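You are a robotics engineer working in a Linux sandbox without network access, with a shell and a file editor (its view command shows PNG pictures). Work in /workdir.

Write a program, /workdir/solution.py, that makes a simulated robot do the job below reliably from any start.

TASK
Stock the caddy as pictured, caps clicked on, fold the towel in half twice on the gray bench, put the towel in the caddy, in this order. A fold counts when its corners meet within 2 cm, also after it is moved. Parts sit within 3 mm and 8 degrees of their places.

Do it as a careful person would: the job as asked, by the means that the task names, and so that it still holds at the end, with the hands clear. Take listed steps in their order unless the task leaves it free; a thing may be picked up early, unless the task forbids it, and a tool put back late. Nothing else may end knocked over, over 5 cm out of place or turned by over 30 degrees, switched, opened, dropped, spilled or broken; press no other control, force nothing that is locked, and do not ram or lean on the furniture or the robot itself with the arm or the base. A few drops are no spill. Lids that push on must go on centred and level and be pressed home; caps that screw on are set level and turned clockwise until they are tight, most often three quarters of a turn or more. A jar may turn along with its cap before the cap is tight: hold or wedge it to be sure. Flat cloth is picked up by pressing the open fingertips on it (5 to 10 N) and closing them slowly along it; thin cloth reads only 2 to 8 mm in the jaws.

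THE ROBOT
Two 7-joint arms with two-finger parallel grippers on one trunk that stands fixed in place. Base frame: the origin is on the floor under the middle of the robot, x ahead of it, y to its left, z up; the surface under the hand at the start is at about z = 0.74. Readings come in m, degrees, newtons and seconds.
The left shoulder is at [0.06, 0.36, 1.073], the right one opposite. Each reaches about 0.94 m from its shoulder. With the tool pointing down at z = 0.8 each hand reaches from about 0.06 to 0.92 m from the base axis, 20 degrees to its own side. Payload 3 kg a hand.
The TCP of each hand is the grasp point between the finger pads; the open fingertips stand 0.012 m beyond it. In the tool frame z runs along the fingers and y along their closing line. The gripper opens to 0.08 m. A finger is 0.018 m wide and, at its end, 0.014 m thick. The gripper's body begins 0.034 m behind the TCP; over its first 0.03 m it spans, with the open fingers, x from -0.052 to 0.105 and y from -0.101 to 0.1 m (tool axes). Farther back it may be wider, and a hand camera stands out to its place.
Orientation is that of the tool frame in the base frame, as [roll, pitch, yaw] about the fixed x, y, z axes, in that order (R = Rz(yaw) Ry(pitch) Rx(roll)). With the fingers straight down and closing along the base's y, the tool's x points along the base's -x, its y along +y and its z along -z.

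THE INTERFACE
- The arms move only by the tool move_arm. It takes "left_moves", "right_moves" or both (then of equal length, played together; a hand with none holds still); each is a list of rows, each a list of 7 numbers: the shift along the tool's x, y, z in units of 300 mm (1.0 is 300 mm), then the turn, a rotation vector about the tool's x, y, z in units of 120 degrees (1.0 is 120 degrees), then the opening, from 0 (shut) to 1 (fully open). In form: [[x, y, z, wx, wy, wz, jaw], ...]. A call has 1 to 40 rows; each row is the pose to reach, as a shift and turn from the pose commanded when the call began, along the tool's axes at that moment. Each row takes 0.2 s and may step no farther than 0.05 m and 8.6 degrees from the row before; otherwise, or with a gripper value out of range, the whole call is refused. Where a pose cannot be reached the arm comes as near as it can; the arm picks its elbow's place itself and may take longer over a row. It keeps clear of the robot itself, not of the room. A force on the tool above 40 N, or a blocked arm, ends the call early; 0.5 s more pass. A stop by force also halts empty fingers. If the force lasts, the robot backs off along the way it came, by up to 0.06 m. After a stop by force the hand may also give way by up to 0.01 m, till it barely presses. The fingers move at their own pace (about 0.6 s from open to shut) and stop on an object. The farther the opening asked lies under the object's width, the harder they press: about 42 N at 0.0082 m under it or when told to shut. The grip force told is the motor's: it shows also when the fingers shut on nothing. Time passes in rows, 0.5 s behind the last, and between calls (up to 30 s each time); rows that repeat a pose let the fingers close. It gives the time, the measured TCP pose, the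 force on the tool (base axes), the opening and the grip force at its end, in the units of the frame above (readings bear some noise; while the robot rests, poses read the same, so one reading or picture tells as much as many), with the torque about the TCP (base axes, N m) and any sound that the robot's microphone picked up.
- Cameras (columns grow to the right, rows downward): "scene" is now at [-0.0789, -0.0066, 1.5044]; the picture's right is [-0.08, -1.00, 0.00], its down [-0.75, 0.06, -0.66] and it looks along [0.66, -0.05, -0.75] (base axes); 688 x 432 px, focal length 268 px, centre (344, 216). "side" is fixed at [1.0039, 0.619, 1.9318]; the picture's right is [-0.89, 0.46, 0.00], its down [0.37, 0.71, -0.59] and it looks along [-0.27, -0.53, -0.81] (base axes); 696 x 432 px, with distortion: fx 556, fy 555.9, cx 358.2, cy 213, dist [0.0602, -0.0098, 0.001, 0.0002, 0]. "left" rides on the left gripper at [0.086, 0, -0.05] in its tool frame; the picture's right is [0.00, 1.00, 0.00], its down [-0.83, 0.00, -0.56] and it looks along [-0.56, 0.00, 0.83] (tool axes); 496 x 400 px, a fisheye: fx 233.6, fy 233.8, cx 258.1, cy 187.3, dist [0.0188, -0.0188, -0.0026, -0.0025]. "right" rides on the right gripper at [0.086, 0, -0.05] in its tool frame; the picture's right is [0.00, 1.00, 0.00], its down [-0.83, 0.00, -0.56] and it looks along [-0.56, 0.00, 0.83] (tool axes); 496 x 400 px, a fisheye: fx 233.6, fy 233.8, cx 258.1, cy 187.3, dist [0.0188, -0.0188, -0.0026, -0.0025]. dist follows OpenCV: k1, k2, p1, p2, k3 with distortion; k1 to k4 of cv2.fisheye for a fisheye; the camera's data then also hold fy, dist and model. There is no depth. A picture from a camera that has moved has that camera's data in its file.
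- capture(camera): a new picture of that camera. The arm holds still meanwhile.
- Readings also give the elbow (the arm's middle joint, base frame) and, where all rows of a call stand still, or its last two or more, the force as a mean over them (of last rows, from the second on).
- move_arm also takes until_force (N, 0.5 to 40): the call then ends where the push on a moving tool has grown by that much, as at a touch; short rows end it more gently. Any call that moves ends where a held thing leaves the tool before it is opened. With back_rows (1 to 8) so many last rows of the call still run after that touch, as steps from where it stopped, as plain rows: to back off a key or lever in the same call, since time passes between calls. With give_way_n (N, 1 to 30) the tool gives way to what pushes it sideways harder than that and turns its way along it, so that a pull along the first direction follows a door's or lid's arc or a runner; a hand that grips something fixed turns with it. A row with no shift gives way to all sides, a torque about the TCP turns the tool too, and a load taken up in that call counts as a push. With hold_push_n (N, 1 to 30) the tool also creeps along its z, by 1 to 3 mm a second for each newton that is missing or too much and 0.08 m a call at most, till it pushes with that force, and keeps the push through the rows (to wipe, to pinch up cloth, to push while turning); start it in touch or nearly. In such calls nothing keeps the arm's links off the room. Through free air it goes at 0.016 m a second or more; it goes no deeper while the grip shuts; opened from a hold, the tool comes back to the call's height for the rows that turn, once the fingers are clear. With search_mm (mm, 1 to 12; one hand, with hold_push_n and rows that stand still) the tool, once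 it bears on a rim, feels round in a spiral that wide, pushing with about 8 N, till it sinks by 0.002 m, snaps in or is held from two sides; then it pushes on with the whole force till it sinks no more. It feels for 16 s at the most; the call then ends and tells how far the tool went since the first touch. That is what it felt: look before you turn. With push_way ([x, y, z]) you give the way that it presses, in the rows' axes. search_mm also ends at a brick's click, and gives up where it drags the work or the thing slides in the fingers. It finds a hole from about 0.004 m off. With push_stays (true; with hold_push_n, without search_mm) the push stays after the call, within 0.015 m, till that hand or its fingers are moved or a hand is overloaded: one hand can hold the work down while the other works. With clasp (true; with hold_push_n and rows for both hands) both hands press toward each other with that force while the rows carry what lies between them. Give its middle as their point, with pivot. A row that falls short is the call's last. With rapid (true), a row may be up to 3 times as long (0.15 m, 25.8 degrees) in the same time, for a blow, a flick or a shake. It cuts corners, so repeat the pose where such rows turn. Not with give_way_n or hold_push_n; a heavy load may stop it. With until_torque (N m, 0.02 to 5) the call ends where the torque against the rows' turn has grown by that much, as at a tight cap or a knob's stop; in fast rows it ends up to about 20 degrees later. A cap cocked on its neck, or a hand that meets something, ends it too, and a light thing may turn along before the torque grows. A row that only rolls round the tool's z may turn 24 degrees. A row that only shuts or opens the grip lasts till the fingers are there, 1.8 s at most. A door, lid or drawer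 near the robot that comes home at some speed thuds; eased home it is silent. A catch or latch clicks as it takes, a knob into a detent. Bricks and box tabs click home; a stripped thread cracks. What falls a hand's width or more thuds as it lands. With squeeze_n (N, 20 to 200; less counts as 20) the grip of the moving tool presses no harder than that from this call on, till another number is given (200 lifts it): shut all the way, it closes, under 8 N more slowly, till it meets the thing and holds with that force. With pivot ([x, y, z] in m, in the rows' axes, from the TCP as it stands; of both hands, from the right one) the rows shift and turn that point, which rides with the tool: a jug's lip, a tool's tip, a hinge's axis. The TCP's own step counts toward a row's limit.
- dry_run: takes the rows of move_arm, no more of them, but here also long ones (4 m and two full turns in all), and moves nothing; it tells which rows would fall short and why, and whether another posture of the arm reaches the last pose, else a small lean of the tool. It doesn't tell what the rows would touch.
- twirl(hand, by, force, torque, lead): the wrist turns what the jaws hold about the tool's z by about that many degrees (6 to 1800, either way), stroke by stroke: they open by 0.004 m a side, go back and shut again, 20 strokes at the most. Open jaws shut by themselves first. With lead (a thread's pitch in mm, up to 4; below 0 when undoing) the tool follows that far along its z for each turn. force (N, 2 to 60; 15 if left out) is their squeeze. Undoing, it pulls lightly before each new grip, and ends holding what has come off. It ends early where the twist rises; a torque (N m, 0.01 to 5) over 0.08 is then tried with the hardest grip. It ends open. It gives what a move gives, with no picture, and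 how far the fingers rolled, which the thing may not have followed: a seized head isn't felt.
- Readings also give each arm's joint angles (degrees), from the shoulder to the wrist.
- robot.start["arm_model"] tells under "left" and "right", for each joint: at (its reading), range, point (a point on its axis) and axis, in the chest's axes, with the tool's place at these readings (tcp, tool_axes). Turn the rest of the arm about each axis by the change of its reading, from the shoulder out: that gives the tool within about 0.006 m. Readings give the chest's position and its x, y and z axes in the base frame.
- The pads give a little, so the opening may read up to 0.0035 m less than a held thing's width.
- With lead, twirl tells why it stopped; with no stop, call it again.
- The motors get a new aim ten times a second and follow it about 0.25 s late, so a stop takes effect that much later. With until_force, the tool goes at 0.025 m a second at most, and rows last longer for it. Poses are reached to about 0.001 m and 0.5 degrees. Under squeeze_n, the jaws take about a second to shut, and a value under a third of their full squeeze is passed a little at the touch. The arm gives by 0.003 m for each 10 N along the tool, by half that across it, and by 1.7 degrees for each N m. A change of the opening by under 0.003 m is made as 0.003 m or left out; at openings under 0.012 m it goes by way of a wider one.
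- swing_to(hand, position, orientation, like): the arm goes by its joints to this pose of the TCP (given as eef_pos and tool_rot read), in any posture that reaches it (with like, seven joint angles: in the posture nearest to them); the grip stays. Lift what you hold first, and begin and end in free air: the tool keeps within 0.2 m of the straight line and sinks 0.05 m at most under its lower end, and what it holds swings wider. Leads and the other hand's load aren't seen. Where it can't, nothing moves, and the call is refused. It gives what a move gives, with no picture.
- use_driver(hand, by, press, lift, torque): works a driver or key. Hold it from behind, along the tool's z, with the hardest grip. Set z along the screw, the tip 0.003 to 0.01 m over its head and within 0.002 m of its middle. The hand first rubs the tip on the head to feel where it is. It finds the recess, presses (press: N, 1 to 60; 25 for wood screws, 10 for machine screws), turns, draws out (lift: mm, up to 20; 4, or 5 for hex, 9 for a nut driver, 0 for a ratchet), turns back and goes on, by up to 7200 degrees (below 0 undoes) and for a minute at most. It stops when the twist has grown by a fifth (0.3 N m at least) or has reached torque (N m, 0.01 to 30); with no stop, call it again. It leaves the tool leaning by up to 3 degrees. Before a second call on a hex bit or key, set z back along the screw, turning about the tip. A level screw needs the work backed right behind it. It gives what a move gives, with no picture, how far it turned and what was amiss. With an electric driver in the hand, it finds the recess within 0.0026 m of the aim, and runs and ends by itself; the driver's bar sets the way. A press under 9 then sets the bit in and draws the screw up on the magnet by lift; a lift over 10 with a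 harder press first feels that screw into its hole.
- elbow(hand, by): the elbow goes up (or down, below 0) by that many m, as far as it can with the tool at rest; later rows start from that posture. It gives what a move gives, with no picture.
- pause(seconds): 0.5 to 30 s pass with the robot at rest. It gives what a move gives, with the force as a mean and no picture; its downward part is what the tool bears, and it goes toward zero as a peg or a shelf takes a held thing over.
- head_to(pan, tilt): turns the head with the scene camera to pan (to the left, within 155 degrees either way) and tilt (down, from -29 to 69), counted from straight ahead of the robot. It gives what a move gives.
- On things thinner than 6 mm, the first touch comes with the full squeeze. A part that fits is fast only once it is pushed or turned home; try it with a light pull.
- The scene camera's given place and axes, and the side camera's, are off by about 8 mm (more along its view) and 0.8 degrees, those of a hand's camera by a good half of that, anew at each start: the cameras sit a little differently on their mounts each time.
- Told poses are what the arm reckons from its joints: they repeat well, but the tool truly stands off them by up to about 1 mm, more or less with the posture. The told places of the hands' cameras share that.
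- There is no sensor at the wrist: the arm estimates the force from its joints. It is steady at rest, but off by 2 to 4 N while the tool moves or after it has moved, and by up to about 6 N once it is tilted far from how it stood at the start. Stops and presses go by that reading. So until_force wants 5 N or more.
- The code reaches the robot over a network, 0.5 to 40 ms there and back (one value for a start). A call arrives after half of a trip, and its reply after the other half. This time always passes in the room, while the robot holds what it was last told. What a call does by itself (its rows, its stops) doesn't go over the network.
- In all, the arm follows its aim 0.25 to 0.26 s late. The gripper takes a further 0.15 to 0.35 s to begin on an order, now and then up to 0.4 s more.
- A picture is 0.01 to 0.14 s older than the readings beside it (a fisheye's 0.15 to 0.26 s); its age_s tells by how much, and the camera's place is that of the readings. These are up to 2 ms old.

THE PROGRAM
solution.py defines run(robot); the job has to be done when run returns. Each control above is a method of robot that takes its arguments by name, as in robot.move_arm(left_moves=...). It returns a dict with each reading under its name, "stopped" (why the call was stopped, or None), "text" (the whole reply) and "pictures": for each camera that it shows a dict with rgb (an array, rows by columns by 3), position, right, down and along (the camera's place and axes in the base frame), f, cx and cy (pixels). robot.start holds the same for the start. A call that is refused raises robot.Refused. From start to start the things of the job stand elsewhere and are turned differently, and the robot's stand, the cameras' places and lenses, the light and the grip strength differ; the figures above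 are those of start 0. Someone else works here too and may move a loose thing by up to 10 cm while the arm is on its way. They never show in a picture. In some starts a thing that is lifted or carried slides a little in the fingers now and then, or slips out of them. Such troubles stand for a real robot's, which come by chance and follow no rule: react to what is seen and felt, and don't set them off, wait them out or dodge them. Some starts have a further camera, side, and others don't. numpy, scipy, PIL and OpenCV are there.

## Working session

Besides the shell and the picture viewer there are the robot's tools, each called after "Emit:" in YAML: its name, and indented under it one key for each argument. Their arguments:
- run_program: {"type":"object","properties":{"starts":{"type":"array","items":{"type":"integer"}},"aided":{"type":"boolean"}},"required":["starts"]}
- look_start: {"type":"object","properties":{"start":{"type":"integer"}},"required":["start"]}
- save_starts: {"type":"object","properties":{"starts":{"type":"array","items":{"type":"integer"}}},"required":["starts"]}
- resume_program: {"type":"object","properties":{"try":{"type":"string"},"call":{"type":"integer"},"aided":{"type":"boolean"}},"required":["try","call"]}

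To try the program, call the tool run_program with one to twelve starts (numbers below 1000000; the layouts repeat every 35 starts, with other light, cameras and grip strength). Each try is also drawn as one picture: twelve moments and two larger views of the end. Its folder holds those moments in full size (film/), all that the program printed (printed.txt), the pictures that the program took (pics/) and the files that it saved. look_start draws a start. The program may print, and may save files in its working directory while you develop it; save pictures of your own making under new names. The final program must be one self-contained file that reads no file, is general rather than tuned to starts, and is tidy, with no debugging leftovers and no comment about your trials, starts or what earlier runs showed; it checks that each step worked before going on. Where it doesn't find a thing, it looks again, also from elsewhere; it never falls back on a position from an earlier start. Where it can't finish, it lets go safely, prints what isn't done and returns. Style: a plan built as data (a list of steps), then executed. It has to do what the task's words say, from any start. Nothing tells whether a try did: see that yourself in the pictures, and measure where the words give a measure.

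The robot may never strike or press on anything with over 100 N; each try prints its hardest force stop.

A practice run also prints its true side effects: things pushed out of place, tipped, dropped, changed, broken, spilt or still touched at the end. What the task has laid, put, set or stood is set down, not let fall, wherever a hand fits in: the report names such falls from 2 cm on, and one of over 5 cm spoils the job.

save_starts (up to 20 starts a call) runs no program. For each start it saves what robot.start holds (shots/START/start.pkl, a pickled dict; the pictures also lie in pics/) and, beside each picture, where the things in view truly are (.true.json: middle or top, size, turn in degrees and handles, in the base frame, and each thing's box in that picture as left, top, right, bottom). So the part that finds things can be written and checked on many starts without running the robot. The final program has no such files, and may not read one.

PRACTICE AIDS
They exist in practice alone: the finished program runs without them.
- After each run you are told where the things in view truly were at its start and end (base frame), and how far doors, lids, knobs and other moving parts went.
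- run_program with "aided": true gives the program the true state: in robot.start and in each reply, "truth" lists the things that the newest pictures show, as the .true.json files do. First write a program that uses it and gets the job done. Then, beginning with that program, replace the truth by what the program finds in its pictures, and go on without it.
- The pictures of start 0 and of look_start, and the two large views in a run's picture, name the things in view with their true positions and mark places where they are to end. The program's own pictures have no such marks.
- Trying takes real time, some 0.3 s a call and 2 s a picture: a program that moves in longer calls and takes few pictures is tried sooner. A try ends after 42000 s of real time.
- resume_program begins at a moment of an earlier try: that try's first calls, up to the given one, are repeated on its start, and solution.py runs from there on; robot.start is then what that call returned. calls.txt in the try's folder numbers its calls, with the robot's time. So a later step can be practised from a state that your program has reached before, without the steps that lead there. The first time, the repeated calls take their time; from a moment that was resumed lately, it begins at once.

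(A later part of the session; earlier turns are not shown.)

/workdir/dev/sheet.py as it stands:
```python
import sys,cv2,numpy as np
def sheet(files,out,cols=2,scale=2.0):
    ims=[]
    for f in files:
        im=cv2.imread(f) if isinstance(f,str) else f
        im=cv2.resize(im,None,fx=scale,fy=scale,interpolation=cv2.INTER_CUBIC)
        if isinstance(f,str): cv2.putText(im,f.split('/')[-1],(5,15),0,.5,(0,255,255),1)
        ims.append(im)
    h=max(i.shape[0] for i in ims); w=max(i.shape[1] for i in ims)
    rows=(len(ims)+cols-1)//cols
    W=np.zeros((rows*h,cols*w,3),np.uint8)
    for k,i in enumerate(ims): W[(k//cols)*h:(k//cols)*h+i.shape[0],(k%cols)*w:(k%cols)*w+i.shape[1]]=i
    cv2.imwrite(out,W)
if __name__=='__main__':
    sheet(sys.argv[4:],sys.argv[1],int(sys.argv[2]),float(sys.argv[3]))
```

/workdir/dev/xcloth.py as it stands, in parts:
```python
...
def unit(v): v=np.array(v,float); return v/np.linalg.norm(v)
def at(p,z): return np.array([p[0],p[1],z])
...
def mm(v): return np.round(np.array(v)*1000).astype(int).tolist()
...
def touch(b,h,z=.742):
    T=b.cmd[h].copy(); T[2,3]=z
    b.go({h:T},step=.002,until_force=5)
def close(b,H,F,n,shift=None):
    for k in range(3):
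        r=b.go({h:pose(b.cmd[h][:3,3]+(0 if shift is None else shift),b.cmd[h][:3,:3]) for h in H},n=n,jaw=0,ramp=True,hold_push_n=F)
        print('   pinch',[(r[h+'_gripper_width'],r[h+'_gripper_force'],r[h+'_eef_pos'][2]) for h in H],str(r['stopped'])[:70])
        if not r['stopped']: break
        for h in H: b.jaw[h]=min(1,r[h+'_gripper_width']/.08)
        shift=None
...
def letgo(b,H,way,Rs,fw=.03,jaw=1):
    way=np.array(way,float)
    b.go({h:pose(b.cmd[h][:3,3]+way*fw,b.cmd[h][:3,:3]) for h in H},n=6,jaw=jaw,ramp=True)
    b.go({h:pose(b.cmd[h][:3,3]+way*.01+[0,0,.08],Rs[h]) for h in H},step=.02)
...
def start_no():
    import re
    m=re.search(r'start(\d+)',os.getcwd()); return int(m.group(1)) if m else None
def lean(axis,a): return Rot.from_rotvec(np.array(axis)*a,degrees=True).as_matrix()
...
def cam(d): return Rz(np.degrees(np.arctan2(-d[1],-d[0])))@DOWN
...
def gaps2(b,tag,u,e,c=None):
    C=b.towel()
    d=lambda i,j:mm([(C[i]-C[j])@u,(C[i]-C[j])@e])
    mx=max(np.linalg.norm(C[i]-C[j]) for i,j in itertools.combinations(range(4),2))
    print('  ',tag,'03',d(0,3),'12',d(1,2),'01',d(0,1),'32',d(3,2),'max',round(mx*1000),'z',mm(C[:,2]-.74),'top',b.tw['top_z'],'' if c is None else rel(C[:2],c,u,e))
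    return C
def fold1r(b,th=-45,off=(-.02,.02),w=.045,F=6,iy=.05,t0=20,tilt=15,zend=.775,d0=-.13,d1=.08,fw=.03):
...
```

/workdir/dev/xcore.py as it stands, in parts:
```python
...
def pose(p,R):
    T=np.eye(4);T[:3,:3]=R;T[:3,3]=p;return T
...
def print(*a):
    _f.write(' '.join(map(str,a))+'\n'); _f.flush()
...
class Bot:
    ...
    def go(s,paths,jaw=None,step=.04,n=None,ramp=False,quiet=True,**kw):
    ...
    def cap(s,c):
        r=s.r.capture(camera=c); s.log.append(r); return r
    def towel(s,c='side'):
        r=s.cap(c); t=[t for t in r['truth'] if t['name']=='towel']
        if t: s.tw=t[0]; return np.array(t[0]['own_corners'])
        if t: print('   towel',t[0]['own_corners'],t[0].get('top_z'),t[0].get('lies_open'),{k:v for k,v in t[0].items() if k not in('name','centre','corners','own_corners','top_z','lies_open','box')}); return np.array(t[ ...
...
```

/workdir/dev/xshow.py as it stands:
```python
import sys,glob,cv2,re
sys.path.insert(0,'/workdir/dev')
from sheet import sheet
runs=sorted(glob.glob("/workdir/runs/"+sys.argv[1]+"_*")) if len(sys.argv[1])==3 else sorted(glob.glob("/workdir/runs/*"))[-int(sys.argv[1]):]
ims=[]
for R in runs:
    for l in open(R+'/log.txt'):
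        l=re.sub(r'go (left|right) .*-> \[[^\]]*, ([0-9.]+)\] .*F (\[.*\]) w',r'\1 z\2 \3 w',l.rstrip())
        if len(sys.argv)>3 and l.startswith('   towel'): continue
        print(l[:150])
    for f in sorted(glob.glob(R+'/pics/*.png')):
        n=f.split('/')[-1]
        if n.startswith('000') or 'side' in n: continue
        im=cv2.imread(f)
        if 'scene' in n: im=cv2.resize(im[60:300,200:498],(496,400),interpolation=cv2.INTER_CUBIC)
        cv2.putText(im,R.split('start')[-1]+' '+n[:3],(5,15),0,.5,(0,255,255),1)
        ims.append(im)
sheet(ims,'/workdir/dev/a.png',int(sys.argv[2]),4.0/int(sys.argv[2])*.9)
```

View /workdir/dev/a.png

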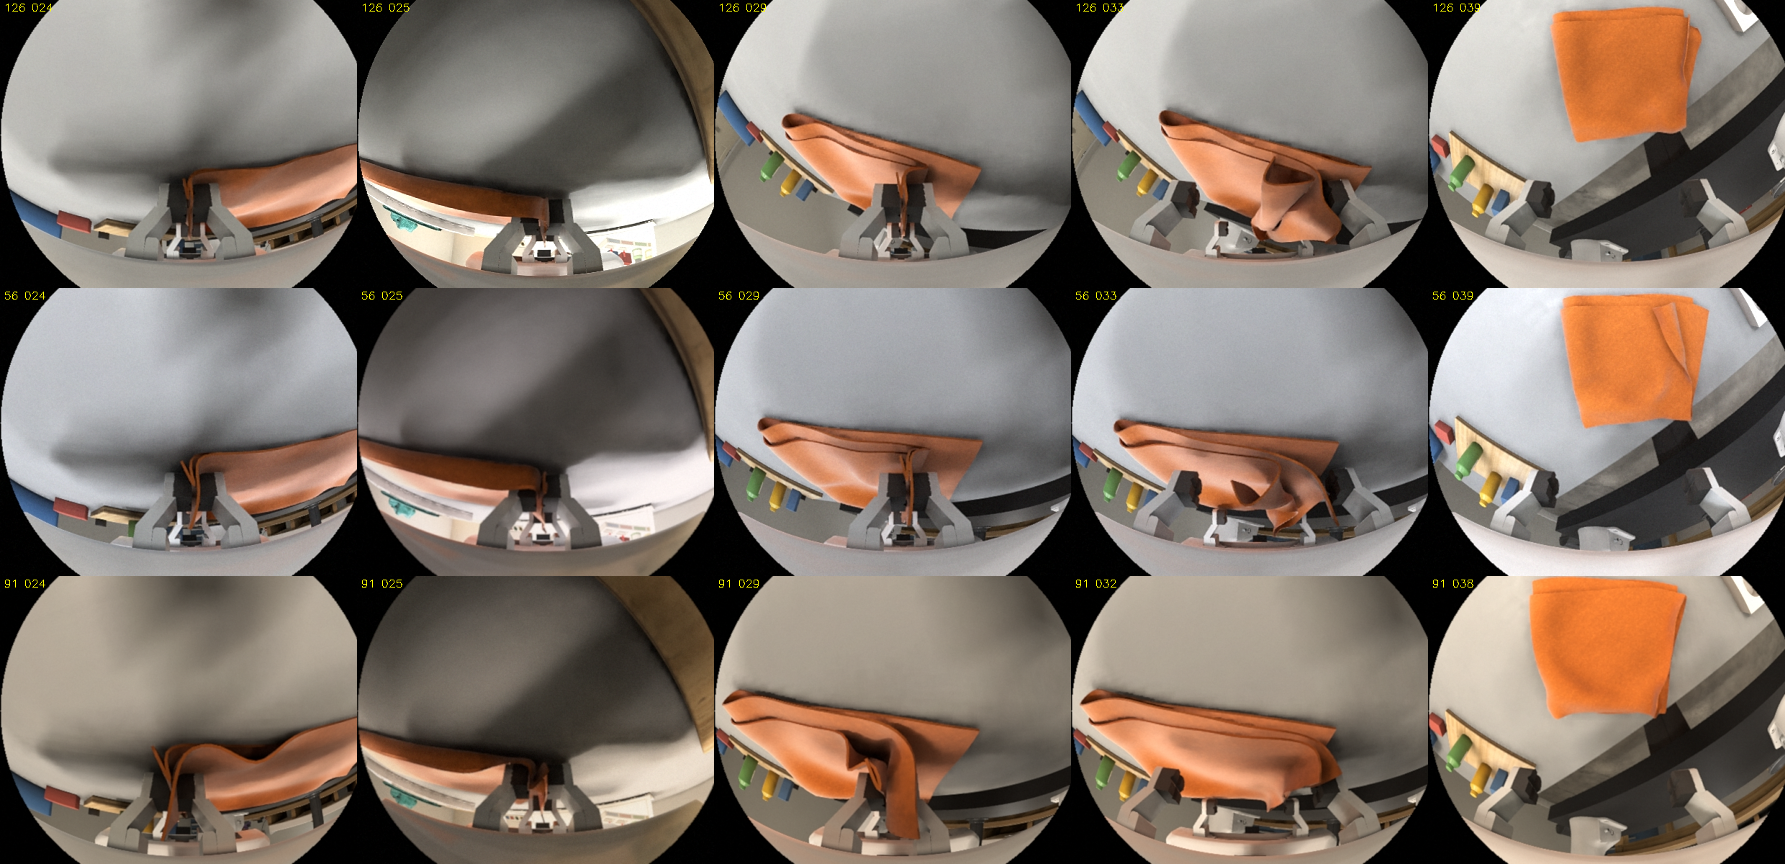

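```bash
cd /workdir; for r in runs/01[0-7]_*; do echo "== $r"; grep -v "^   towel\|^go " $r/log.txt | awk '/f1 |fold1/{f=1} f||/^P/' | cut -c1-150 | head -12; done 2>/dev/null | head -190
```

```text
== runs/010_start20
== runs/010_start21
== runs/011_start21
== runs/012_start55
P {'w': 0.07, 'F': 13, 'n': 28}
   f1 03 [-23, 13] 12 [-4, 14] 01 [-22, 342] 32 [-3, 343] max 357 top 0.764 0.52
   pinch [(0.0128, 20.0, 0.7544)] None
   p2 03 [-21, 13] 12 [-4, 11] 01 [-22, 296] 32 [-5, 294] max 308 top 0.772 0.44
   l2 03 [-14, 56] 12 [1, -62] 01 [-33, 191] 32 [-18, 73] max 194 top 0.929 0.19
   f2 03 [-20, 112] 12 [-66, -101] 01 [25, 224] 32 [-21, 11] max 225 top 0.792 0.21
== runs/012_start56
P {'w': 0.07, 'F': 13, 'n': 14}
   f1 03 [-5, 12] 12 [4, 10] 01 [9, 343] 32 [18, 341] max 353 top 0.773 0.51
   pinch [(0.0099, 38.6, 0.7541)] None
   p2 03 [-6, 14] 12 [2, 6] 01 [7, 295] 32 [15, 287] max 301 top 0.782 0.43
   l2 03 [-34, 48] 12 [-25, -144] 01 [-41, 198] 32 [-32, 6] max 202 top 0.936 0.2
   f2 03 [-123, 117] 12 [-112, -98] 01 [-30, 187] 32 [-19, -28] max 189 top 0.784 0.34
== runs/012_start90
P {'w': 0.08, 'F': 13, 'n': 28}
   f1 03 [-5, 15] 12 [9, 13] 01 [10, 343] 32 [24, 341] max 357 top 0.773 0.5
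   pinch [(0.005, 7.2, 0.7542)] None
   p2 03 [-2, 19] 12 [9, 12] 01 [14, 276] 32 [25, 269] max 289 top 0.775 0.4
   l2 03 [10, -13] 12 [3, 22] 01 [3, 11] 32 [-4, 46] max 53 top 0.941 0.1
   f2 03 [3, 31] 12 [0, 10] 01 [8, 6] 32 [5, -15] max 31 top 0.778 0.25
== runs/012_start91
P {'w': 0.07, 'F': 8, 'n': 28}
   f1 03 [-3, 7] 12 [-3, 6] 01 [3, 343] 32 [3, 342] max 349 top 0.769 0.52
   pinch [(0.0121, 23.4, 0.7545)] None
   p2 03 [-2, 10] 12 [-3, 3] 01 [3, 296] 32 [2, 289] max 299 top 0.784 0.43
   l2 03 [-42, 75] 12 [0, -156] 01 [-60, 231] 32 [-18, 0] max 239 top 0.938 0.21
   f2 03 [-137, 111] 12 [-125, -102] 01 [-56, 201] 32 [-44, -12] max 209 top 0.781 0.35
== runs/013_start125
== runs/013_start55
== runs/013_start90
== runs/014_start55
== runs/014_start90
== runs/015_start125
P 125 {'w': 0.08, 'F': 10}
   f1 03 [-2, 8] 12 [-5, 6] 01 [0, 343] 32 [-3, 341] max 349 top 0.757 0.53
   pinch [(0.0068, 2.9, 0.7546)] None
   moved [-25, 33, 33, -29] 0.797
   hang z [755, 788, 790, 782] 0.0034
   f2 03 [-15, 21] 12 [-10, 9] 01 [-42, 41] 32 [-37, 29] max 72 top 0.782 0.29
== runs/015_start126
P 126 {'w': 0.08, 'F': 10, 'dx': 0.03}
   f1 03 [1, 8] 12 [-5, 4] 01 [1, 343] 32 [-5, 339] max 347 top 0.757 0.53
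   pinch [(0.0035, 8.4, 0.755)] None
   moved [-26, 42, 43, -42] 0.78
   hang z [757, 796, 794, 793] 0.0035
   f2 03 [5, 33] 12 [-6, 7] 01 [23, 42] 32 [12, 16] max 52 top 0.778 0.29
== runs/015_start55
P 55 {'w': 0.045, 'F': 6}
   f1 03 [-4, 9] 12 [-4, 6] 01 [-3, 342] 32 [-3, 339] max 348 top 0.758 0.53
   pinch [(0.0044, 2.4, 0.7543)] None
   moved [-5, 8, 23, -11] 0.766
   hang z [741, 741, 767, 766] 0.0024
   f2 03 [-70, 77] 12 [-37, -128] 01 [-9, 216] 32 [24, 11] max 216 top 0.786 0.28
== runs/015_start56
P 56 {'w': 0.052, 'F': 10}
   f1 03 [2, 8] 12 [-4, 5] 01 [1, 343] 32 [-5, 340] max 348 top 0.757 0.53
   pinch [(0.0076, 26.5, 0.7559)] None
   moved [-21, 19, 20, -21] 0.785
   hang z [765, 774, 776, 774] 0.0043
   f2 03 [16, 4] 12 [-7, 11] 01 [5, 15] 32 [-18, 22] max 29 top 0.775 0.26
== runs/015_start90
P 90 {'w': 0.045, 'F': 10}
   f1 03 [1, 7] 12 [-5, 5] 01 [2, 343] 32 [-4, 341] max 348 top 0.757 0.53
   pinch [(0.0025, 10.2, 0.7543)] None
   moved [-15, 19, 23, -19] 0.785
   hang z [741, 741, 780, 767] 0.0022
   f2 03 [-98, 71] 12 [-128, -85] 01 [21, 179] 32 [-9, 23] max 180 top 0.788 0.27
== runs/015_start91
P 91 {'w': 0.045, 'F': 10, 'dx': 0.03}
   f1 03 [1, 10] 12 [-5, 4] 01 [3, 343] 32 [-3, 337] max 347 top 0.757 0.53
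   pinch [(0.0032, 6.0, 0.7546)] None
   moved [-13, 9, 26, -19] 0.773
   hang z [741, 742, 777, 781] 0.0025
   f2 03 [-6, 91] 12 [36, -140] 01 [-29, 233] 32 [13, 2] max 235 top 0.791 0.27
== runs/016_start125
P 125 {'F': 16, 'far': 'left'}
   f1 03 [-3, 6] 12 [-7, 7] 01 [-1, 342] 32 [-5, 343] max 349 top 0.757 0.53
  q [5.9, 56.7, 39.8, 93.3, -32.4, 53.4, -122.5] [26.7, 26.7, 4.9, 139.4, -63.5, 8.8, 93.0]
   pinch [(0.0238, 0.7, 0.7563), (0.023, 0.1, 0.7572)] stopped in row 7 (left hand): the held thing left the tool; the comman
    ['the right wrist leant on something, up to 11 N']
   pinch [(0.0042, 4.2, 0.7566), (0.003, 0.5, 0.7572)] stopped in row 12 (left hand): the held thing left the tool; the comma
    ['the right wrist leant on something, up to 24 N']
   pinch [(0.0023, 34.9, 0.7561), (0.0023, 34.8, 0.7565)] None
   moved [-6, 6, 21, -18] 0.761
    ['the right wrist leant on something, up to 21 N']
   hang z [741, 741, 762, 767] [0.0023, 0.0023]
   held 03 [-76, 13] 12 [-130, -34] 01 [36, 60] 32 [-18, 13] max 134 top 0.789 0.29
== runs/016_start55
P 55 {'F': 16}
   f1 03 [-3, 9] 12 [-5, 5] 01 [-3, 343] 32 [-5, 339] max 348 top 0.757 0.54
  q [60.3, 34.0, -10.5, 125.9, -15.6, 14.1, 67.7] [24.9, 37.2, 5.0, 113.5, 4.2, 40.2, -154.7]
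   pinch [(0.0028, 26.5, 0.7552), (0.0024, 12.5, 0.7559)] None
   moved [-7, 14, 24, -16] 0.761
    ['left hand out of reach, approached as far as the arm can: row 4 (row 4: the arm would meet the other arm; short by 0.003 m and 0.0 degrees)']
   hang z [741, 741, 743, 742] [0.0024, 0.0024]
    ['left hand out of reach, approached as far as the arm can: row 1 (row 1: the arm would meet the other arm; short by 0.013 m and 0.0 degrees)']
   held 03 [-8, 18] 12 [-27, -11] 01 [-9, 174] 32 [-28, 145] max 174 top 0.783 0.25
    ['left hand out of reach, approached as far as the arm can: row 4 (row 4: the arm is stretched; short by 0.007 m and 0.0 degrees)']
   f2 03 [-8, 19] 12 [-27, -12] 01 [-11, 177] 32 [-30, 146] max 177 top 0.78 0.27
    ['left hand out of reach, approached as far as the arm can: row 2 (row 2: the arm would meet the other arm; short by 0.006 m and 0.0 degrees)']
== runs/016_start90
P 90 {'F': 22}
   f1 03 [-2, 8] 12 [-5, 7] 01 [-1, 343] 32 [-4, 342] max 350 top 0.757 0.54
  q [-92.2, -40.3, 148.1, 125.3, 34.4, 16.3, 31.1] [21.8, 37.3, 8.4, 113.7, 1.0, 40.0, -152.1]
    ['the right forearm leant on something, up to 16 N']
   pinch [(0.0043, 30.1, 0.7561), (0.0032, 7.6, 0.7559)] None
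   moved [-18, 25, 27, -20] 0.766
    ['left hand out of reach, approached as far as the arm can: row 3 (row 3: the arm would meet the other arm; short by 0.012 m and 0.0 degrees)', 't
   hang z [741, 741, 743, 742] [0.004, 0.0025]
    ['left hand out of reach, approached as far as the arm can: row 1 (row 1: the arm would meet the other arm; short by 0.012 m and 0.0 degrees)']
   held 03 [-31, 28] 12 [-8, -27] 01 [-79, 119] 32 [-56, 64] max 143 top 0.787 0.26
    ['left hand out of reach, approached as far as the arm can: row 5 (row 5: the arm is stretched; short by 0.007 m and 0.0 degrees)']
   f2 03 [-30, 29] 12 [-8, -27] 01 [-78, 121] 32 [-56, 65] max 144 top 0.781 0.28
== runs/017_start125
P 125 {'reach': 0.062, 'w': 0.08}
   f1 03 [1, 7] 12 [-5, 6] 01 [-2, 343] 32 [-8, 342] max 349 top 0.758 0.54
   touch z 0.7788
   epinch 0.0 27.3 0.7695 [0.3, -3.6, 3.9] None
   moved [0, 0, 0, 0] 0.758
   mid [[0, -1, 0], [0, 0, 0], [0, 0, 0], [0, -1, 0]] 0.0
   held 03 [1, 7] 12 [-5, 6] 01 [-2, 342] 32 [-8, 341] max 348 top 0.758 0.54
   f2 03 [1, 7] 12 [-5, 6] 01 [-2, 342] 32 [-8, 341] max 348 top 0.758 0.54
== runs/017_start55
P 55 {}
   f1 03 [-2, 9] 12 [-4, 6] 01 [-3, 342] 32 [-5, 339] max 348 top 0.758 0.53
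   touch z 0.7781
   epinch 0.0 20.7 0.7762 [-1.0, -1.3, 9.9] None
   moved [0, 0, 0, 0] 0.758
   mid [[0, 0, 0], [0, 0, 0], [0, 0, 0], [0, 0, 0]] 0.0
   held 03 [-2, 9] 12 [-4, 6] 01 [-3, 342] 32 [-5, 339] max 348 top 0.758 0.53
   f2 03 [-2, 9] 12 [-4, 6] 01 [-3, 342] 32 [-5, 339] max 348 top 0.758 0.53
== runs/017_start90
P 90 {'tip': 3}
   f1 03 [0, 7] 12 [-5, 6] 01 [1, 343] 32 [-4, 342] max 349 top 0.757 0.53
   touch z 0.7808
   epinch 0.0 22.9 0.779 [-2.4, -1.4, 8.5] None
   moved [0, 0, 0, 0] 0.757
   mid [[0, 0, 0], [0, 0, 0], [0, 0, 0], [0, 0, 0]] 0.0
   held 03 [0, 7] 12 [-5, 6] 01 [1, 343] 32 [-4, 342] max 349 top 0.757 0.53
   f2 03 [0, 7] 12 [-5, 6] 01 [1, 343] 32 [-4, 342] max 349 top 0.757 0.53
```

```bash
cd /workdir; cat >> dev/xcloth.py <<'E'
def fold2m(b,C,w=.05,F=20,n=14,a=17,i0=.02,i1=.025,W=.163,t0=10,tilt=15,zend=.778,d0=-.12,d1=.09,fw=.03,bias=0,stage=0):
    H=('left','right')
    u=unit((C[0]+C[3]-C[1]-C[2])*[1,1,0]); e=np.cross(u,Z)
    A=C.mean(0)+u*bias
    off={'right':-e*i0,'left':-e*(W-i1)}
    R={'right':lean(u,-a)@cam(e),'left':lean(u,a)@cam(-e)}
    if R['right'][:,2]@e>0: R={'right':lean(u,a)@cam(e),'left':lean(u,-a)@cam(-e)}
    ax=np.cross(Z,-u)
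    P={h:A+off[h] for h in H}
    b.go({'left':pose(at(P['left']-e*.12+u*.05,.93),cam(-e)),'right':pose(at(P['right']+e*.06-u*.05,.93),cam(e))},jaw=w/.08)
    b.go({h:[pose(at(P[h]+(off[h]+e*W/2)*.3,.84),R[h]),pose(at(P[h],.772),R[h])] for h in H})
    for h in H: touch(b,h)
    b.go({h:b.cmd[h] for h in H},n=6,hold_push_n=F)
    close(b,H,F,n)
    print('   moved',mm((b.towel()-C)@u)); b.cap('right'); b.cap('left')
    b.go({h:pose(at(P[h],.935),R[h]) for h in H},step=.02)
    print('   hang z',mm(b.towel()[:,2]-.74),[b.last[h+'_gripper_width'] for h in H]); b.cap('right')
    way=-u
    b.go({h:pose(at(P[h]+way*d0,.925),lean(ax,t0)@R[h]) for h in H},step=.02)
    path={h:[] for h in H}
    for s in np.linspace(0,1,13)[1:]:
        q=min(1,s*(d1-d0)/(d1-d0-.04))
        for h in H: path[h].append(pose(at(P[h]+way*(d0+(d1-d0)*s),.925+(zend-.925)*q),lean(ax,t0+(tilt-t0)*q)@R[h]))
    b.go(path,step=.025); gaps2(b,'held',u,e)
    letgo(b,H,way,R,fw); C=gaps2(b,'f2',u,e,A)
    m=C.mean(0)-u*.083-e*.083
    b.go({'left':pose(at(m-e*.25+u*.1,.98),cam(-e))})
    b.go({'right':pose(at(m+e*.0,.92),cam(e))},jaw=1); b.cap('right')
    return C,u,e
E
cat dev/xcore.py dev/xcloth.py > solution.py; cat >> solution.py <<'E'
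def run(robot):
    b=Bot(robot); s=start_no()
    p={56:dict(F=20),91:dict(F=28,w=.048),126:dict(F=20,w=.056,i0=.012),161:dict(F=12,w=.052,i0=.01)}[s]
    print('P',s,p)
    C=fold1r(b); fold2m(b,C,**p)
E
```

```text
(no output)
```

Emit:
run_program:
  starts: [56,91,126,161]
  aided: true

```text
start 56: the program ran to its end; ended at 67 s after 32 calls; force stops 0; side effects: none; picture: runs/021_start56/film.png
truly, at the start (base frame, m): polish bottle middle [0.456, 0.285, 0.795], turned -171.0 degrees; cleaner bottle middle [0.526, 0.227, 0.795], turned -155.0 degrees; red buffing block middle [0.635, 0.286, 0.752], turned 112.0 degrees; blue buffing block middle [0.41, 0.26, 0.782], turned 111.0 degrees; black bottle cap middle [0.555, 0.343, 0.76], turned 122.0 degrees; black bottle cap middle [0.38, 0.314, 0.76], turned 120.0 degrees; towel middle [0.517, -0.071, 0.741], its own corners [[0.343, 0.109, 0.741], [0.342, -0.233, 0.741], [0.683, -0.243, 0.741], [0.684, 0.1, 0.741]], 100% lying open; gray bench top [0.697, -0.07, 0.74], turned 90.0 degrees; caddy top [0.531, -0.4, 0.746], turned -90.0 degrees; care goods board middle [0.472, 0.258, 0.746], turned -81.0 degrees; caddy middle [0.502, -0.4, 0.752], turned -90.0 degrees; towel tub middle [0.767, 0.415, 0.77], turned -107.0 degrees; care kit leaflet middle [0.855, -0.105, 0.873], turned -97.0 degrees
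truly, at the end (base frame, m): polish bottle middle [0.456, 0.285, 0.795], turned -171.0 degrees; cleaner bottle middle [0.526, 0.227, 0.795], turned -155.0 degrees; red buffing block middle [0.635, 0.286, 0.752], turned 112.0 degrees; blue buffing block middle [0.41, 0.26, 0.782], turned 111.0 degrees; black bottle cap middle [0.38, 0.314, 0.76], turned 120.0 degrees; towel middle [0.436, -0.023, 0.752], its own corners [[0.479, 0.108, 0.741], [0.407, 0.035, 0.741], [0.548, -0.045, 0.741], [0.572, -0.041, 0.741]], 33% lying open; gray bench top [0.697, -0.07, 0.74], turned 90.0 degrees; caddy top [0.531, -0.4, 0.746], turned -90.0 degrees; care goods board middle [0.472, 0.258, 0.746], turned -81.0 degrees

start 91: the program ran to its end; ended at 59 s after 34 calls; force stops 0; side effects: none; picture: runs/021_start91/film.png
truly, at the start (base frame, m): polish bottle middle [0.456, 0.285, 0.795], turned -171.0 degrees; cleaner bottle middle [0.526, 0.227, 0.795], turned -155.0 degrees; red buffing block middle [0.635, 0.286, 0.752], turned 112.0 degrees; blue buffing block middle [0.41, 0.26, 0.782], turned 111.0 degrees; black bottle cap middle [0.555, 0.343, 0.76], turned 122.0 degrees; black bottle cap middle [0.38, 0.314, 0.76], turned 120.0 degrees; towel middle [0.517, -0.071, 0.741], its own corners [[0.343, 0.109, 0.741], [0.342, -0.233, 0.741], [0.683, -0.243, 0.741], [0.684, 0.1, 0.741]], 100% lying open; gray bench top [0.697, -0.07, 0.74], turned 90.0 degrees; caddy top [0.531, -0.4, 0.746], turned -90.0 degrees; care goods board middle [0.472, 0.258, 0.746], turned -81.0 degrees; caddy middle [0.502, -0.4, 0.752], turned -90.0 degrees; towel tub middle [0.767, 0.415, 0.77], turned -107.0 degrees; care kit leaflet middle [0.855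, -0.105, 0.873], turned -97.0 degrees
truly, at the end (base frame, m): polish bottle middle [0.456, 0.285, 0.795], turned -171.0 degrees; cleaner bottle middle [0.526, 0.227, 0.795], turned -155.0 degrees; red buffing block middle [0.635, 0.286, 0.752], turned 112.0 degrees; blue buffing block middle [0.41, 0.26, 0.782], turned 111.0 degrees; black bottle cap middle [0.555, 0.343, 0.76], turned 122.0 degrees; black bottle cap middle [0.38, 0.314, 0.76], turned 120.0 degrees; towel middle [0.485, -0.044, 0.743], its own corners [[0.656, 0.049, 0.741], [0.447, -0.217, 0.741], [0.458, -0.219, 0.742], [0.647, 0.031, 0.742]], 51% lying open; gray bench top [0.697, -0.07, 0.74], turned 90.0 degrees; caddy top [0.531, -0.4, 0.746], turned -90.0 degrees; care goods board middle [0.472, 0.258, 0.746], turned -81.0 degrees; caddy middle [0.502, -0.4, 0.752], turned -90.0 degrees; care kit leaflet middle [0.855, -0.105, 0.873], turned -97.0 degrees

start 126: the program ran to its end; ended at 61 s after 32 calls; force stops 0; side effects: none; picture: runs/021_start126/film.png
truly, at the start (base frame, m): polish bottle middle [0.456, 0.285, 0.795], turned -171.0 degrees; cleaner bottle middle [0.526, 0.227, 0.795], turned -155.0 degrees; red buffing block middle [0.635, 0.286, 0.752], turned 112.0 degrees; blue buffing block middle [0.41, 0.26, 0.782], turned 111.0 degrees; black bottle cap middle [0.555, 0.343, 0.76], turned 122.0 degrees; black bottle cap middle [0.38, 0.314, 0.76], turned 120.0 degrees; towel middle [0.517, -0.071, 0.741], its own corners [[0.343, 0.109, 0.741], [0.342, -0.233, 0.741], [0.683, -0.243, 0.741], [0.684, 0.1, 0.741]], 100% lying open; gray bench top [0.697, -0.07, 0.74], turned 90.0 degrees; caddy top [0.531, -0.4, 0.746], turned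 -90.0 degrees; care goods board middle [0.472, 0.258, 0.746], turned -81.0 degrees; caddy middle [0.502, -0.4, 0.752], turned -90.0 degrees; towel tub middle [0.767, 0.415, 0.77], turned -107.0 degrees; care kit leaflet middle [0.855, -0.105, 0.873], turned -97.0 degrees
truly, at the end (base frame, m): polish bottle middle [0.456, 0.285, 0.795], turned -171.0 degrees; cleaner bottle middle [0.526, 0.227, 0.795], turned -155.0 degrees; red buffing block middle [0.635, 0.286, 0.752], turned 112.0 degrees; blue buffing block middle [0.41, 0.26, 0.782], turned 111.0 degrees; black bottle cap middle [0.555, 0.343, 0.76], turned 122.0 degrees; black bottle cap middle [0.38, 0.314, 0.76], turned 120.0 degrees; towel middle [0.436, -0.021, 0.751], its own corners [[0.505, 0.095, 0.741], [0.385, 0.006, 0.741], [0.563, -0.049, 0.741], [0.574, -0.053, 0.742]], 35% lying open; gray bench top [0.697, -0.07, 0.74], turned 90.0 degrees; caddy top [0.531, -0.4, 0.746], turned -90.0 degrees; care goods board middle [0.472, 0.258, 0.746], turned -81.0 degrees; caddy middle [0.502, -0.4, 0.752], turned -90.0 degrees

start 161: the program ran to its end; ended at 60 s after 32 calls; force stops 0; side effects: none; picture: runs/021_start161/film.png
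truly, at the start (base frame, m): polish bottle middle [0.456, 0.285, 0.795], turned -171.0 degrees; cleaner bottle middle [0.526, 0.227, 0.795], turned -155.0 degrees; red buffing block middle [0.635, 0.286, 0.752], turned 112.0 degrees; blue buffing block middle [0.41, 0.26, 0.782], turned 111.0 degrees; black bottle cap middle [0.555, 0.343, 0.76], turned 122.0 degrees; black bottle cap middle [0.38, 0.314, 0.76], turned 120.0 degrees; towel middle [0.517, -0.071, 0.741], its own corners [[0.343, 0.109, 0.741], [0.342, -0.233, 0.741], [0.683, -0.243, 0.741], [0.684, 0.1, 0.741]], 100% lying open; gray bench top [0.697, -0.07, 0.74], turned 90.0 degrees; caddy top [0.531, -0.4, 0.746], turned -90.0 degrees; care goods board middle [0.472, 0.258, 0.746], turned -81.0 degrees; caddy middle [0.502, -0.4, 0.752], turned -90.0 degrees; towel tub middle [0.767, 0.415, 0.77], turned -107.0 degrees; care kit leaflet middle [0.855, -0.105, 0.873], turned -97.0 degrees
truly, at the end (base frame, m): polish bottle middle [0.456, 0.285, 0.795], turned -171.0 degrees; cleaner bottle middle [0.526, 0.227, 0.795], turned -155.0 degrees; red buffing block middle [0.635, 0.286, 0.752], turned 112.0 degrees; blue buffing block middle [0.41, 0.26, 0.782], turned 111.0 degrees; black bottle cap middle [0.555, 0.343, 0.76], turned 122.0 degrees; black bottle cap middle [0.38, 0.314, 0.76], turned 120.0 degrees; towel middle [0.444, -0.03, 0.749], its own corners [[0.522, 0.076, 0.741], [0.467, -0.002, 0.741], [0.558, -0.045, 0.741], [0.565, -0.03, 0.742]], 32% lying open; gray bench top [0.697, -0.07, 0.74], turned 90.0 degrees; caddy top [0.531, -0.4, 0.746], turned -90.0 degrees; care goods board middle [0.472, 0.258, 0.746], turned -81.0 degrees; caddy middle [0.502, -0.4, 0.752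], turned -90.0 degrees
```

```bash
cd /workdir; python3 dev/xshow.py 4 4
```

```text
P 126 {'F': 20, 'w': 0.056, 'i0': 0.012}
   pinch [(0.0021, 24.1, 0.7538), (0.0021, 23.7, 0.7542)] None
   f1 03 [10, 1] 12 [4, -5] 01 [344, 0] 32 [337, -6] max 347 z [1, 1, 3, 3] top 0.758 [[178, 64], [-166, 64]]
   pinch [(0.0123, 16.9, 0.7564), (0.0024, 23.8, 0.7568)] None
   moved [-21, 26, 25, -18]
   hang z [1, 1, 18, 24] [0.0123, 0.0024]
   held 03 [52, -143] 12 [-87, -164] 01 [145, 28] 32 [7, 7] max 195 z [1, 1, 1, 3] top 0.786
   f2 03 [57, -153] 12 [-85, -166] 01 [148, 23] 32 [5, 11] max 198 z [1, 1, 1, 2] top 0.78 [[107, -155], [-40, -179]]
P 161 {'F': 12, 'w': 0.052, 'i0': 0.01}
   pinch [(0.0022, 29.5, 0.7536), (0.0022, 29.0, 0.7535)] None
   f1 03 [9, 1] 12 [4, -4] 01 [343, 1] 32 [338, -4] max 347 z [1, 1, 3, 3] top 0.757 [[174, 61], [-169, 60]]
   pinch [(0.005, 8.1, 0.7562), (0.0028, 8.0, 0.7564)] None
   moved [-18, 25, 24, -19]
   hang z [1, 1, 22, 27] [0.004, 0.0028]
   held 03 [43, -106] 12 [-33, -96] 01 [92, -16] 32 [16, -6] max 127 z [1, 1, 1, 2] top 0.781
   f2 03 [45, -105] 12 [-33, -95] 01 [94, -16] 32 [16, -6] max 126 z [1, 1, 1, 2] top 0.787 [[109, -127], [15, -111]]
P 56 {'F': 20}
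   pinch [(0.0021, 41.3, 0.7541), (0.0021, 41.1, 0.7536)] None
   f1 03 [8, 4] 12 [3, -6] 01 [344, 1] 32 [338, -8] max 347 z [1, 1, 3, 3] top 0.758 [[177, 67], [-166, 66]]
   pinch [(0.0027, 40.5, 0.7566), (0.0027, 12.4, 0.7565)] None
   moved [-16, 26, 25, -16]
   hang z [1, 1, 18, 22] [0.0027, 0.0024]
   held 03 [37, -171] 12 [-42, -157] 01 [100, 0] 32 [20, 14] max 182 z [1, 1, 1, 1] top 0.782
   f2 03 [41, -171] 12 [-42, -157] 01 [103, 0] 32 [20, 14] max 182 z [1, 1, 1, 1] top 0.784 [[99, -185], [-4, -186]]
P 91 {'F': 28, 'w': 0.048}
   pinch [(0.0022, 26.9, 0.7535), (0.0022, 27.5, 0.7538)] None
   f1 03 [8, 1] 12 [5, -2] 01 [342, -3] 32 [339, -6] max 347 z [1, 1, 3, 3] top 0.757 [[174, 66], [-168, 69]]
   pinch [(0.0257, 0.4, 0.7563), (0.0178, 0.0, 0.7573)] stopped in row 6 (left hand): the held thing left the tool; the comman
   pinch [(0.0229, 0.0, 0.7564), (0.0151, 0.1, 0.7573)] stopped in row 1 (right hand): the held thing left the tool; the comma
   pinch [(0.0144, 0.1, 0.7563), (0.0086, 0.0, 0.757)] stopped in row 5 (left hand): the held thing left the tool; the comman
   moved [7, 19, 31, -3]
   hang z [1, 1, 2, 2] [0.0148, 0.0086]
   held 03 [19, -6] 12 [-6, -9] 01 [334, -34] 32 [309, -37] max 335 z [1, 1, 2, 2] top 0.76
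   f2 03 [19, -6] 12 [-6, -9] 01 [336, -36] 32 [311, -39] max 338 z [1, 1, 2, 2] top 0.759 [[183, -18], [-153, 18]]
```

View /workdir/dev/a.png

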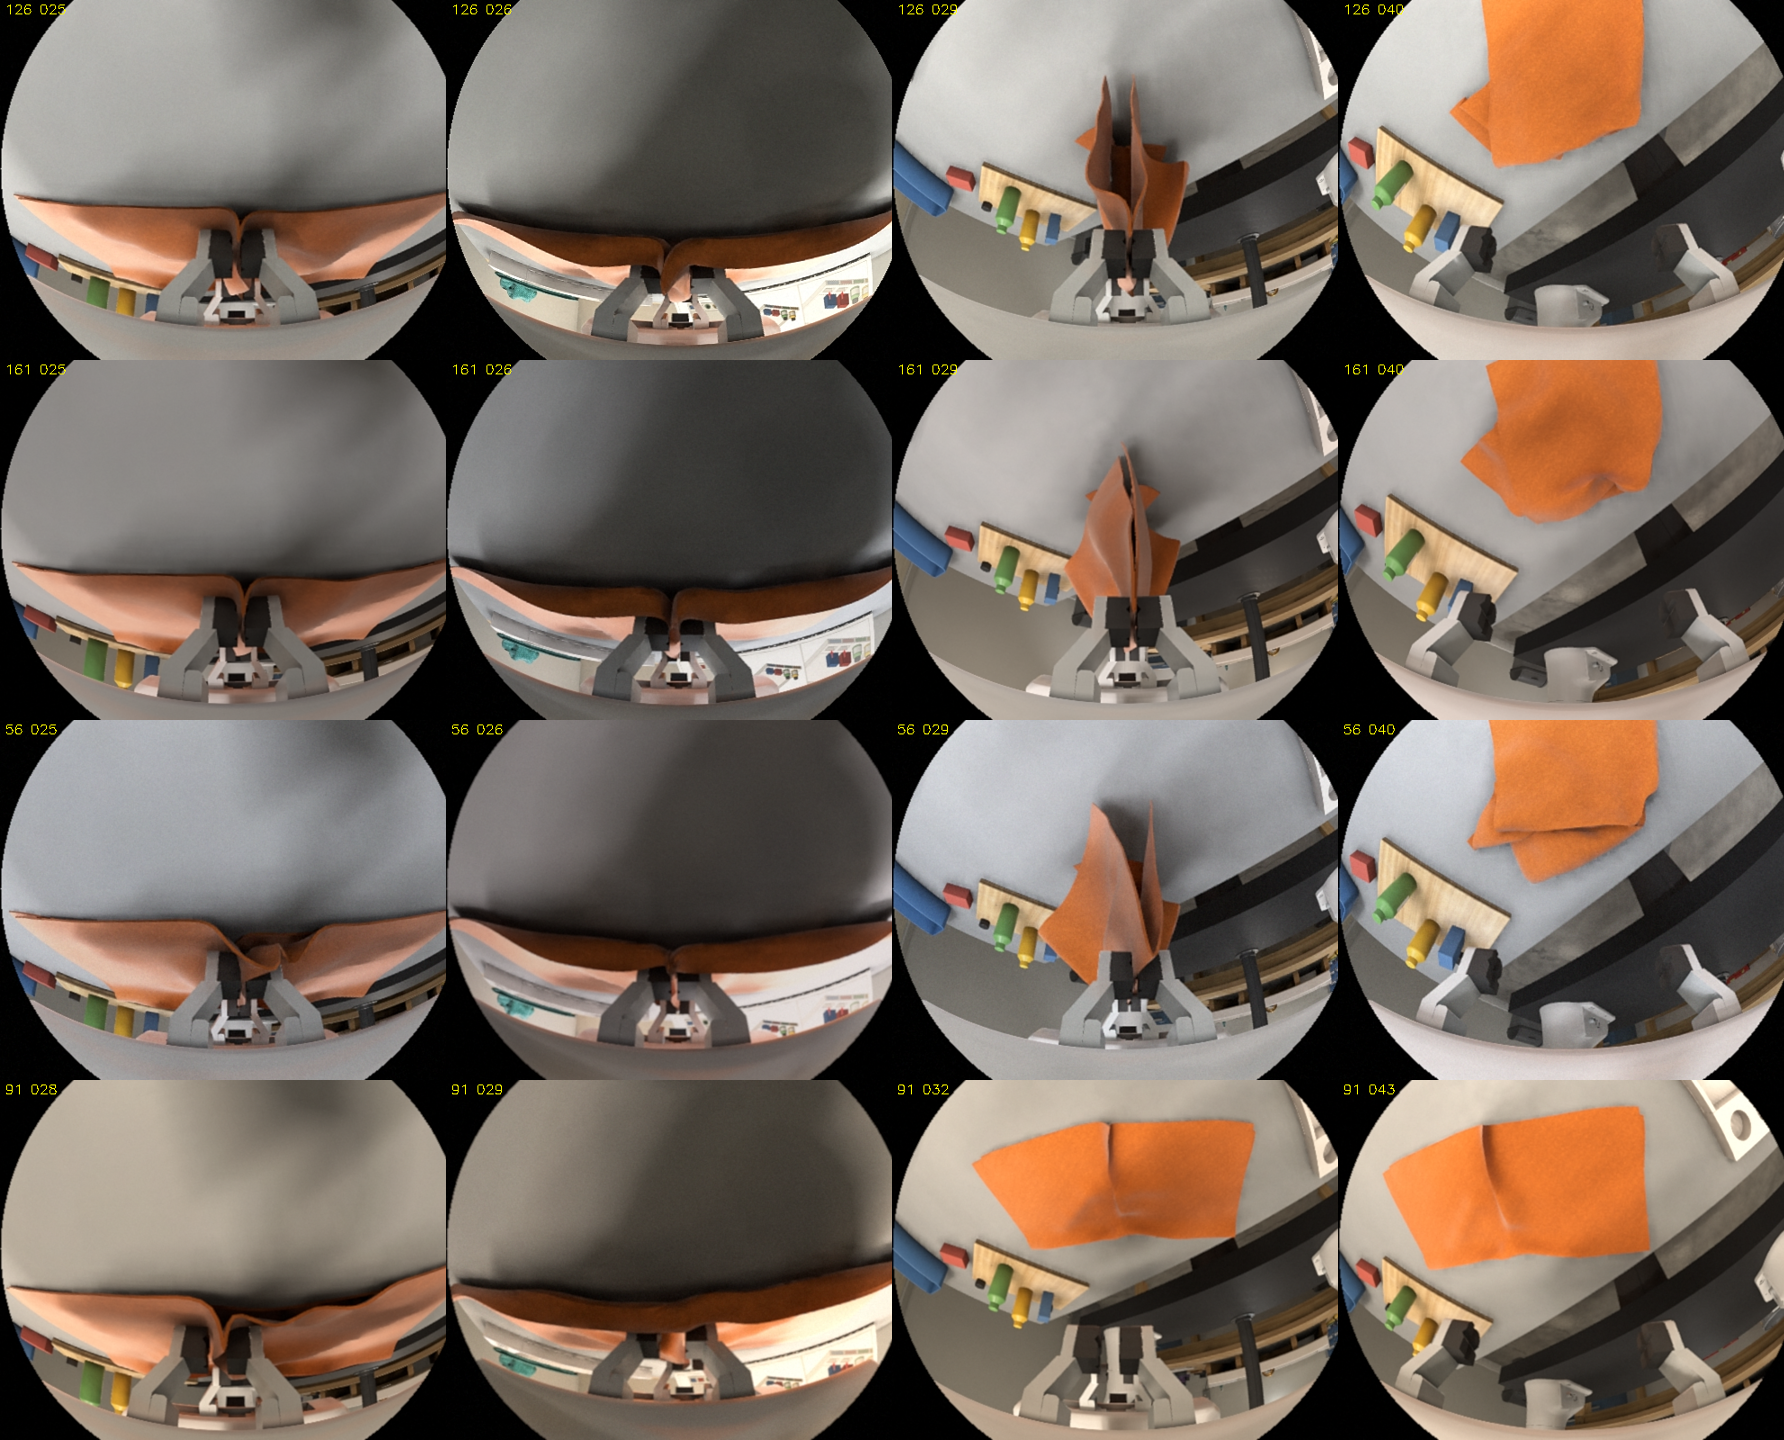

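```bash
cd /workdir; python3 - <<'E'
import cv2,glob,sys
sys.path.insert(0,'dev')
from sheet import sheet
ims=[]
for s in(126,56,91):
    f=sorted(glob.glob(f'runs/020_start{s}/pics/*right.png'))
    ims+=[cv2.imread(f[2])[150:350,170:410],cv2.imread(f[3])[150:350,220:460],cv2.imread(f[4])[0:200,230:470]]
sheet(ims,'dev/a.png',3,2.2)
E
```

```text
(no output)
```

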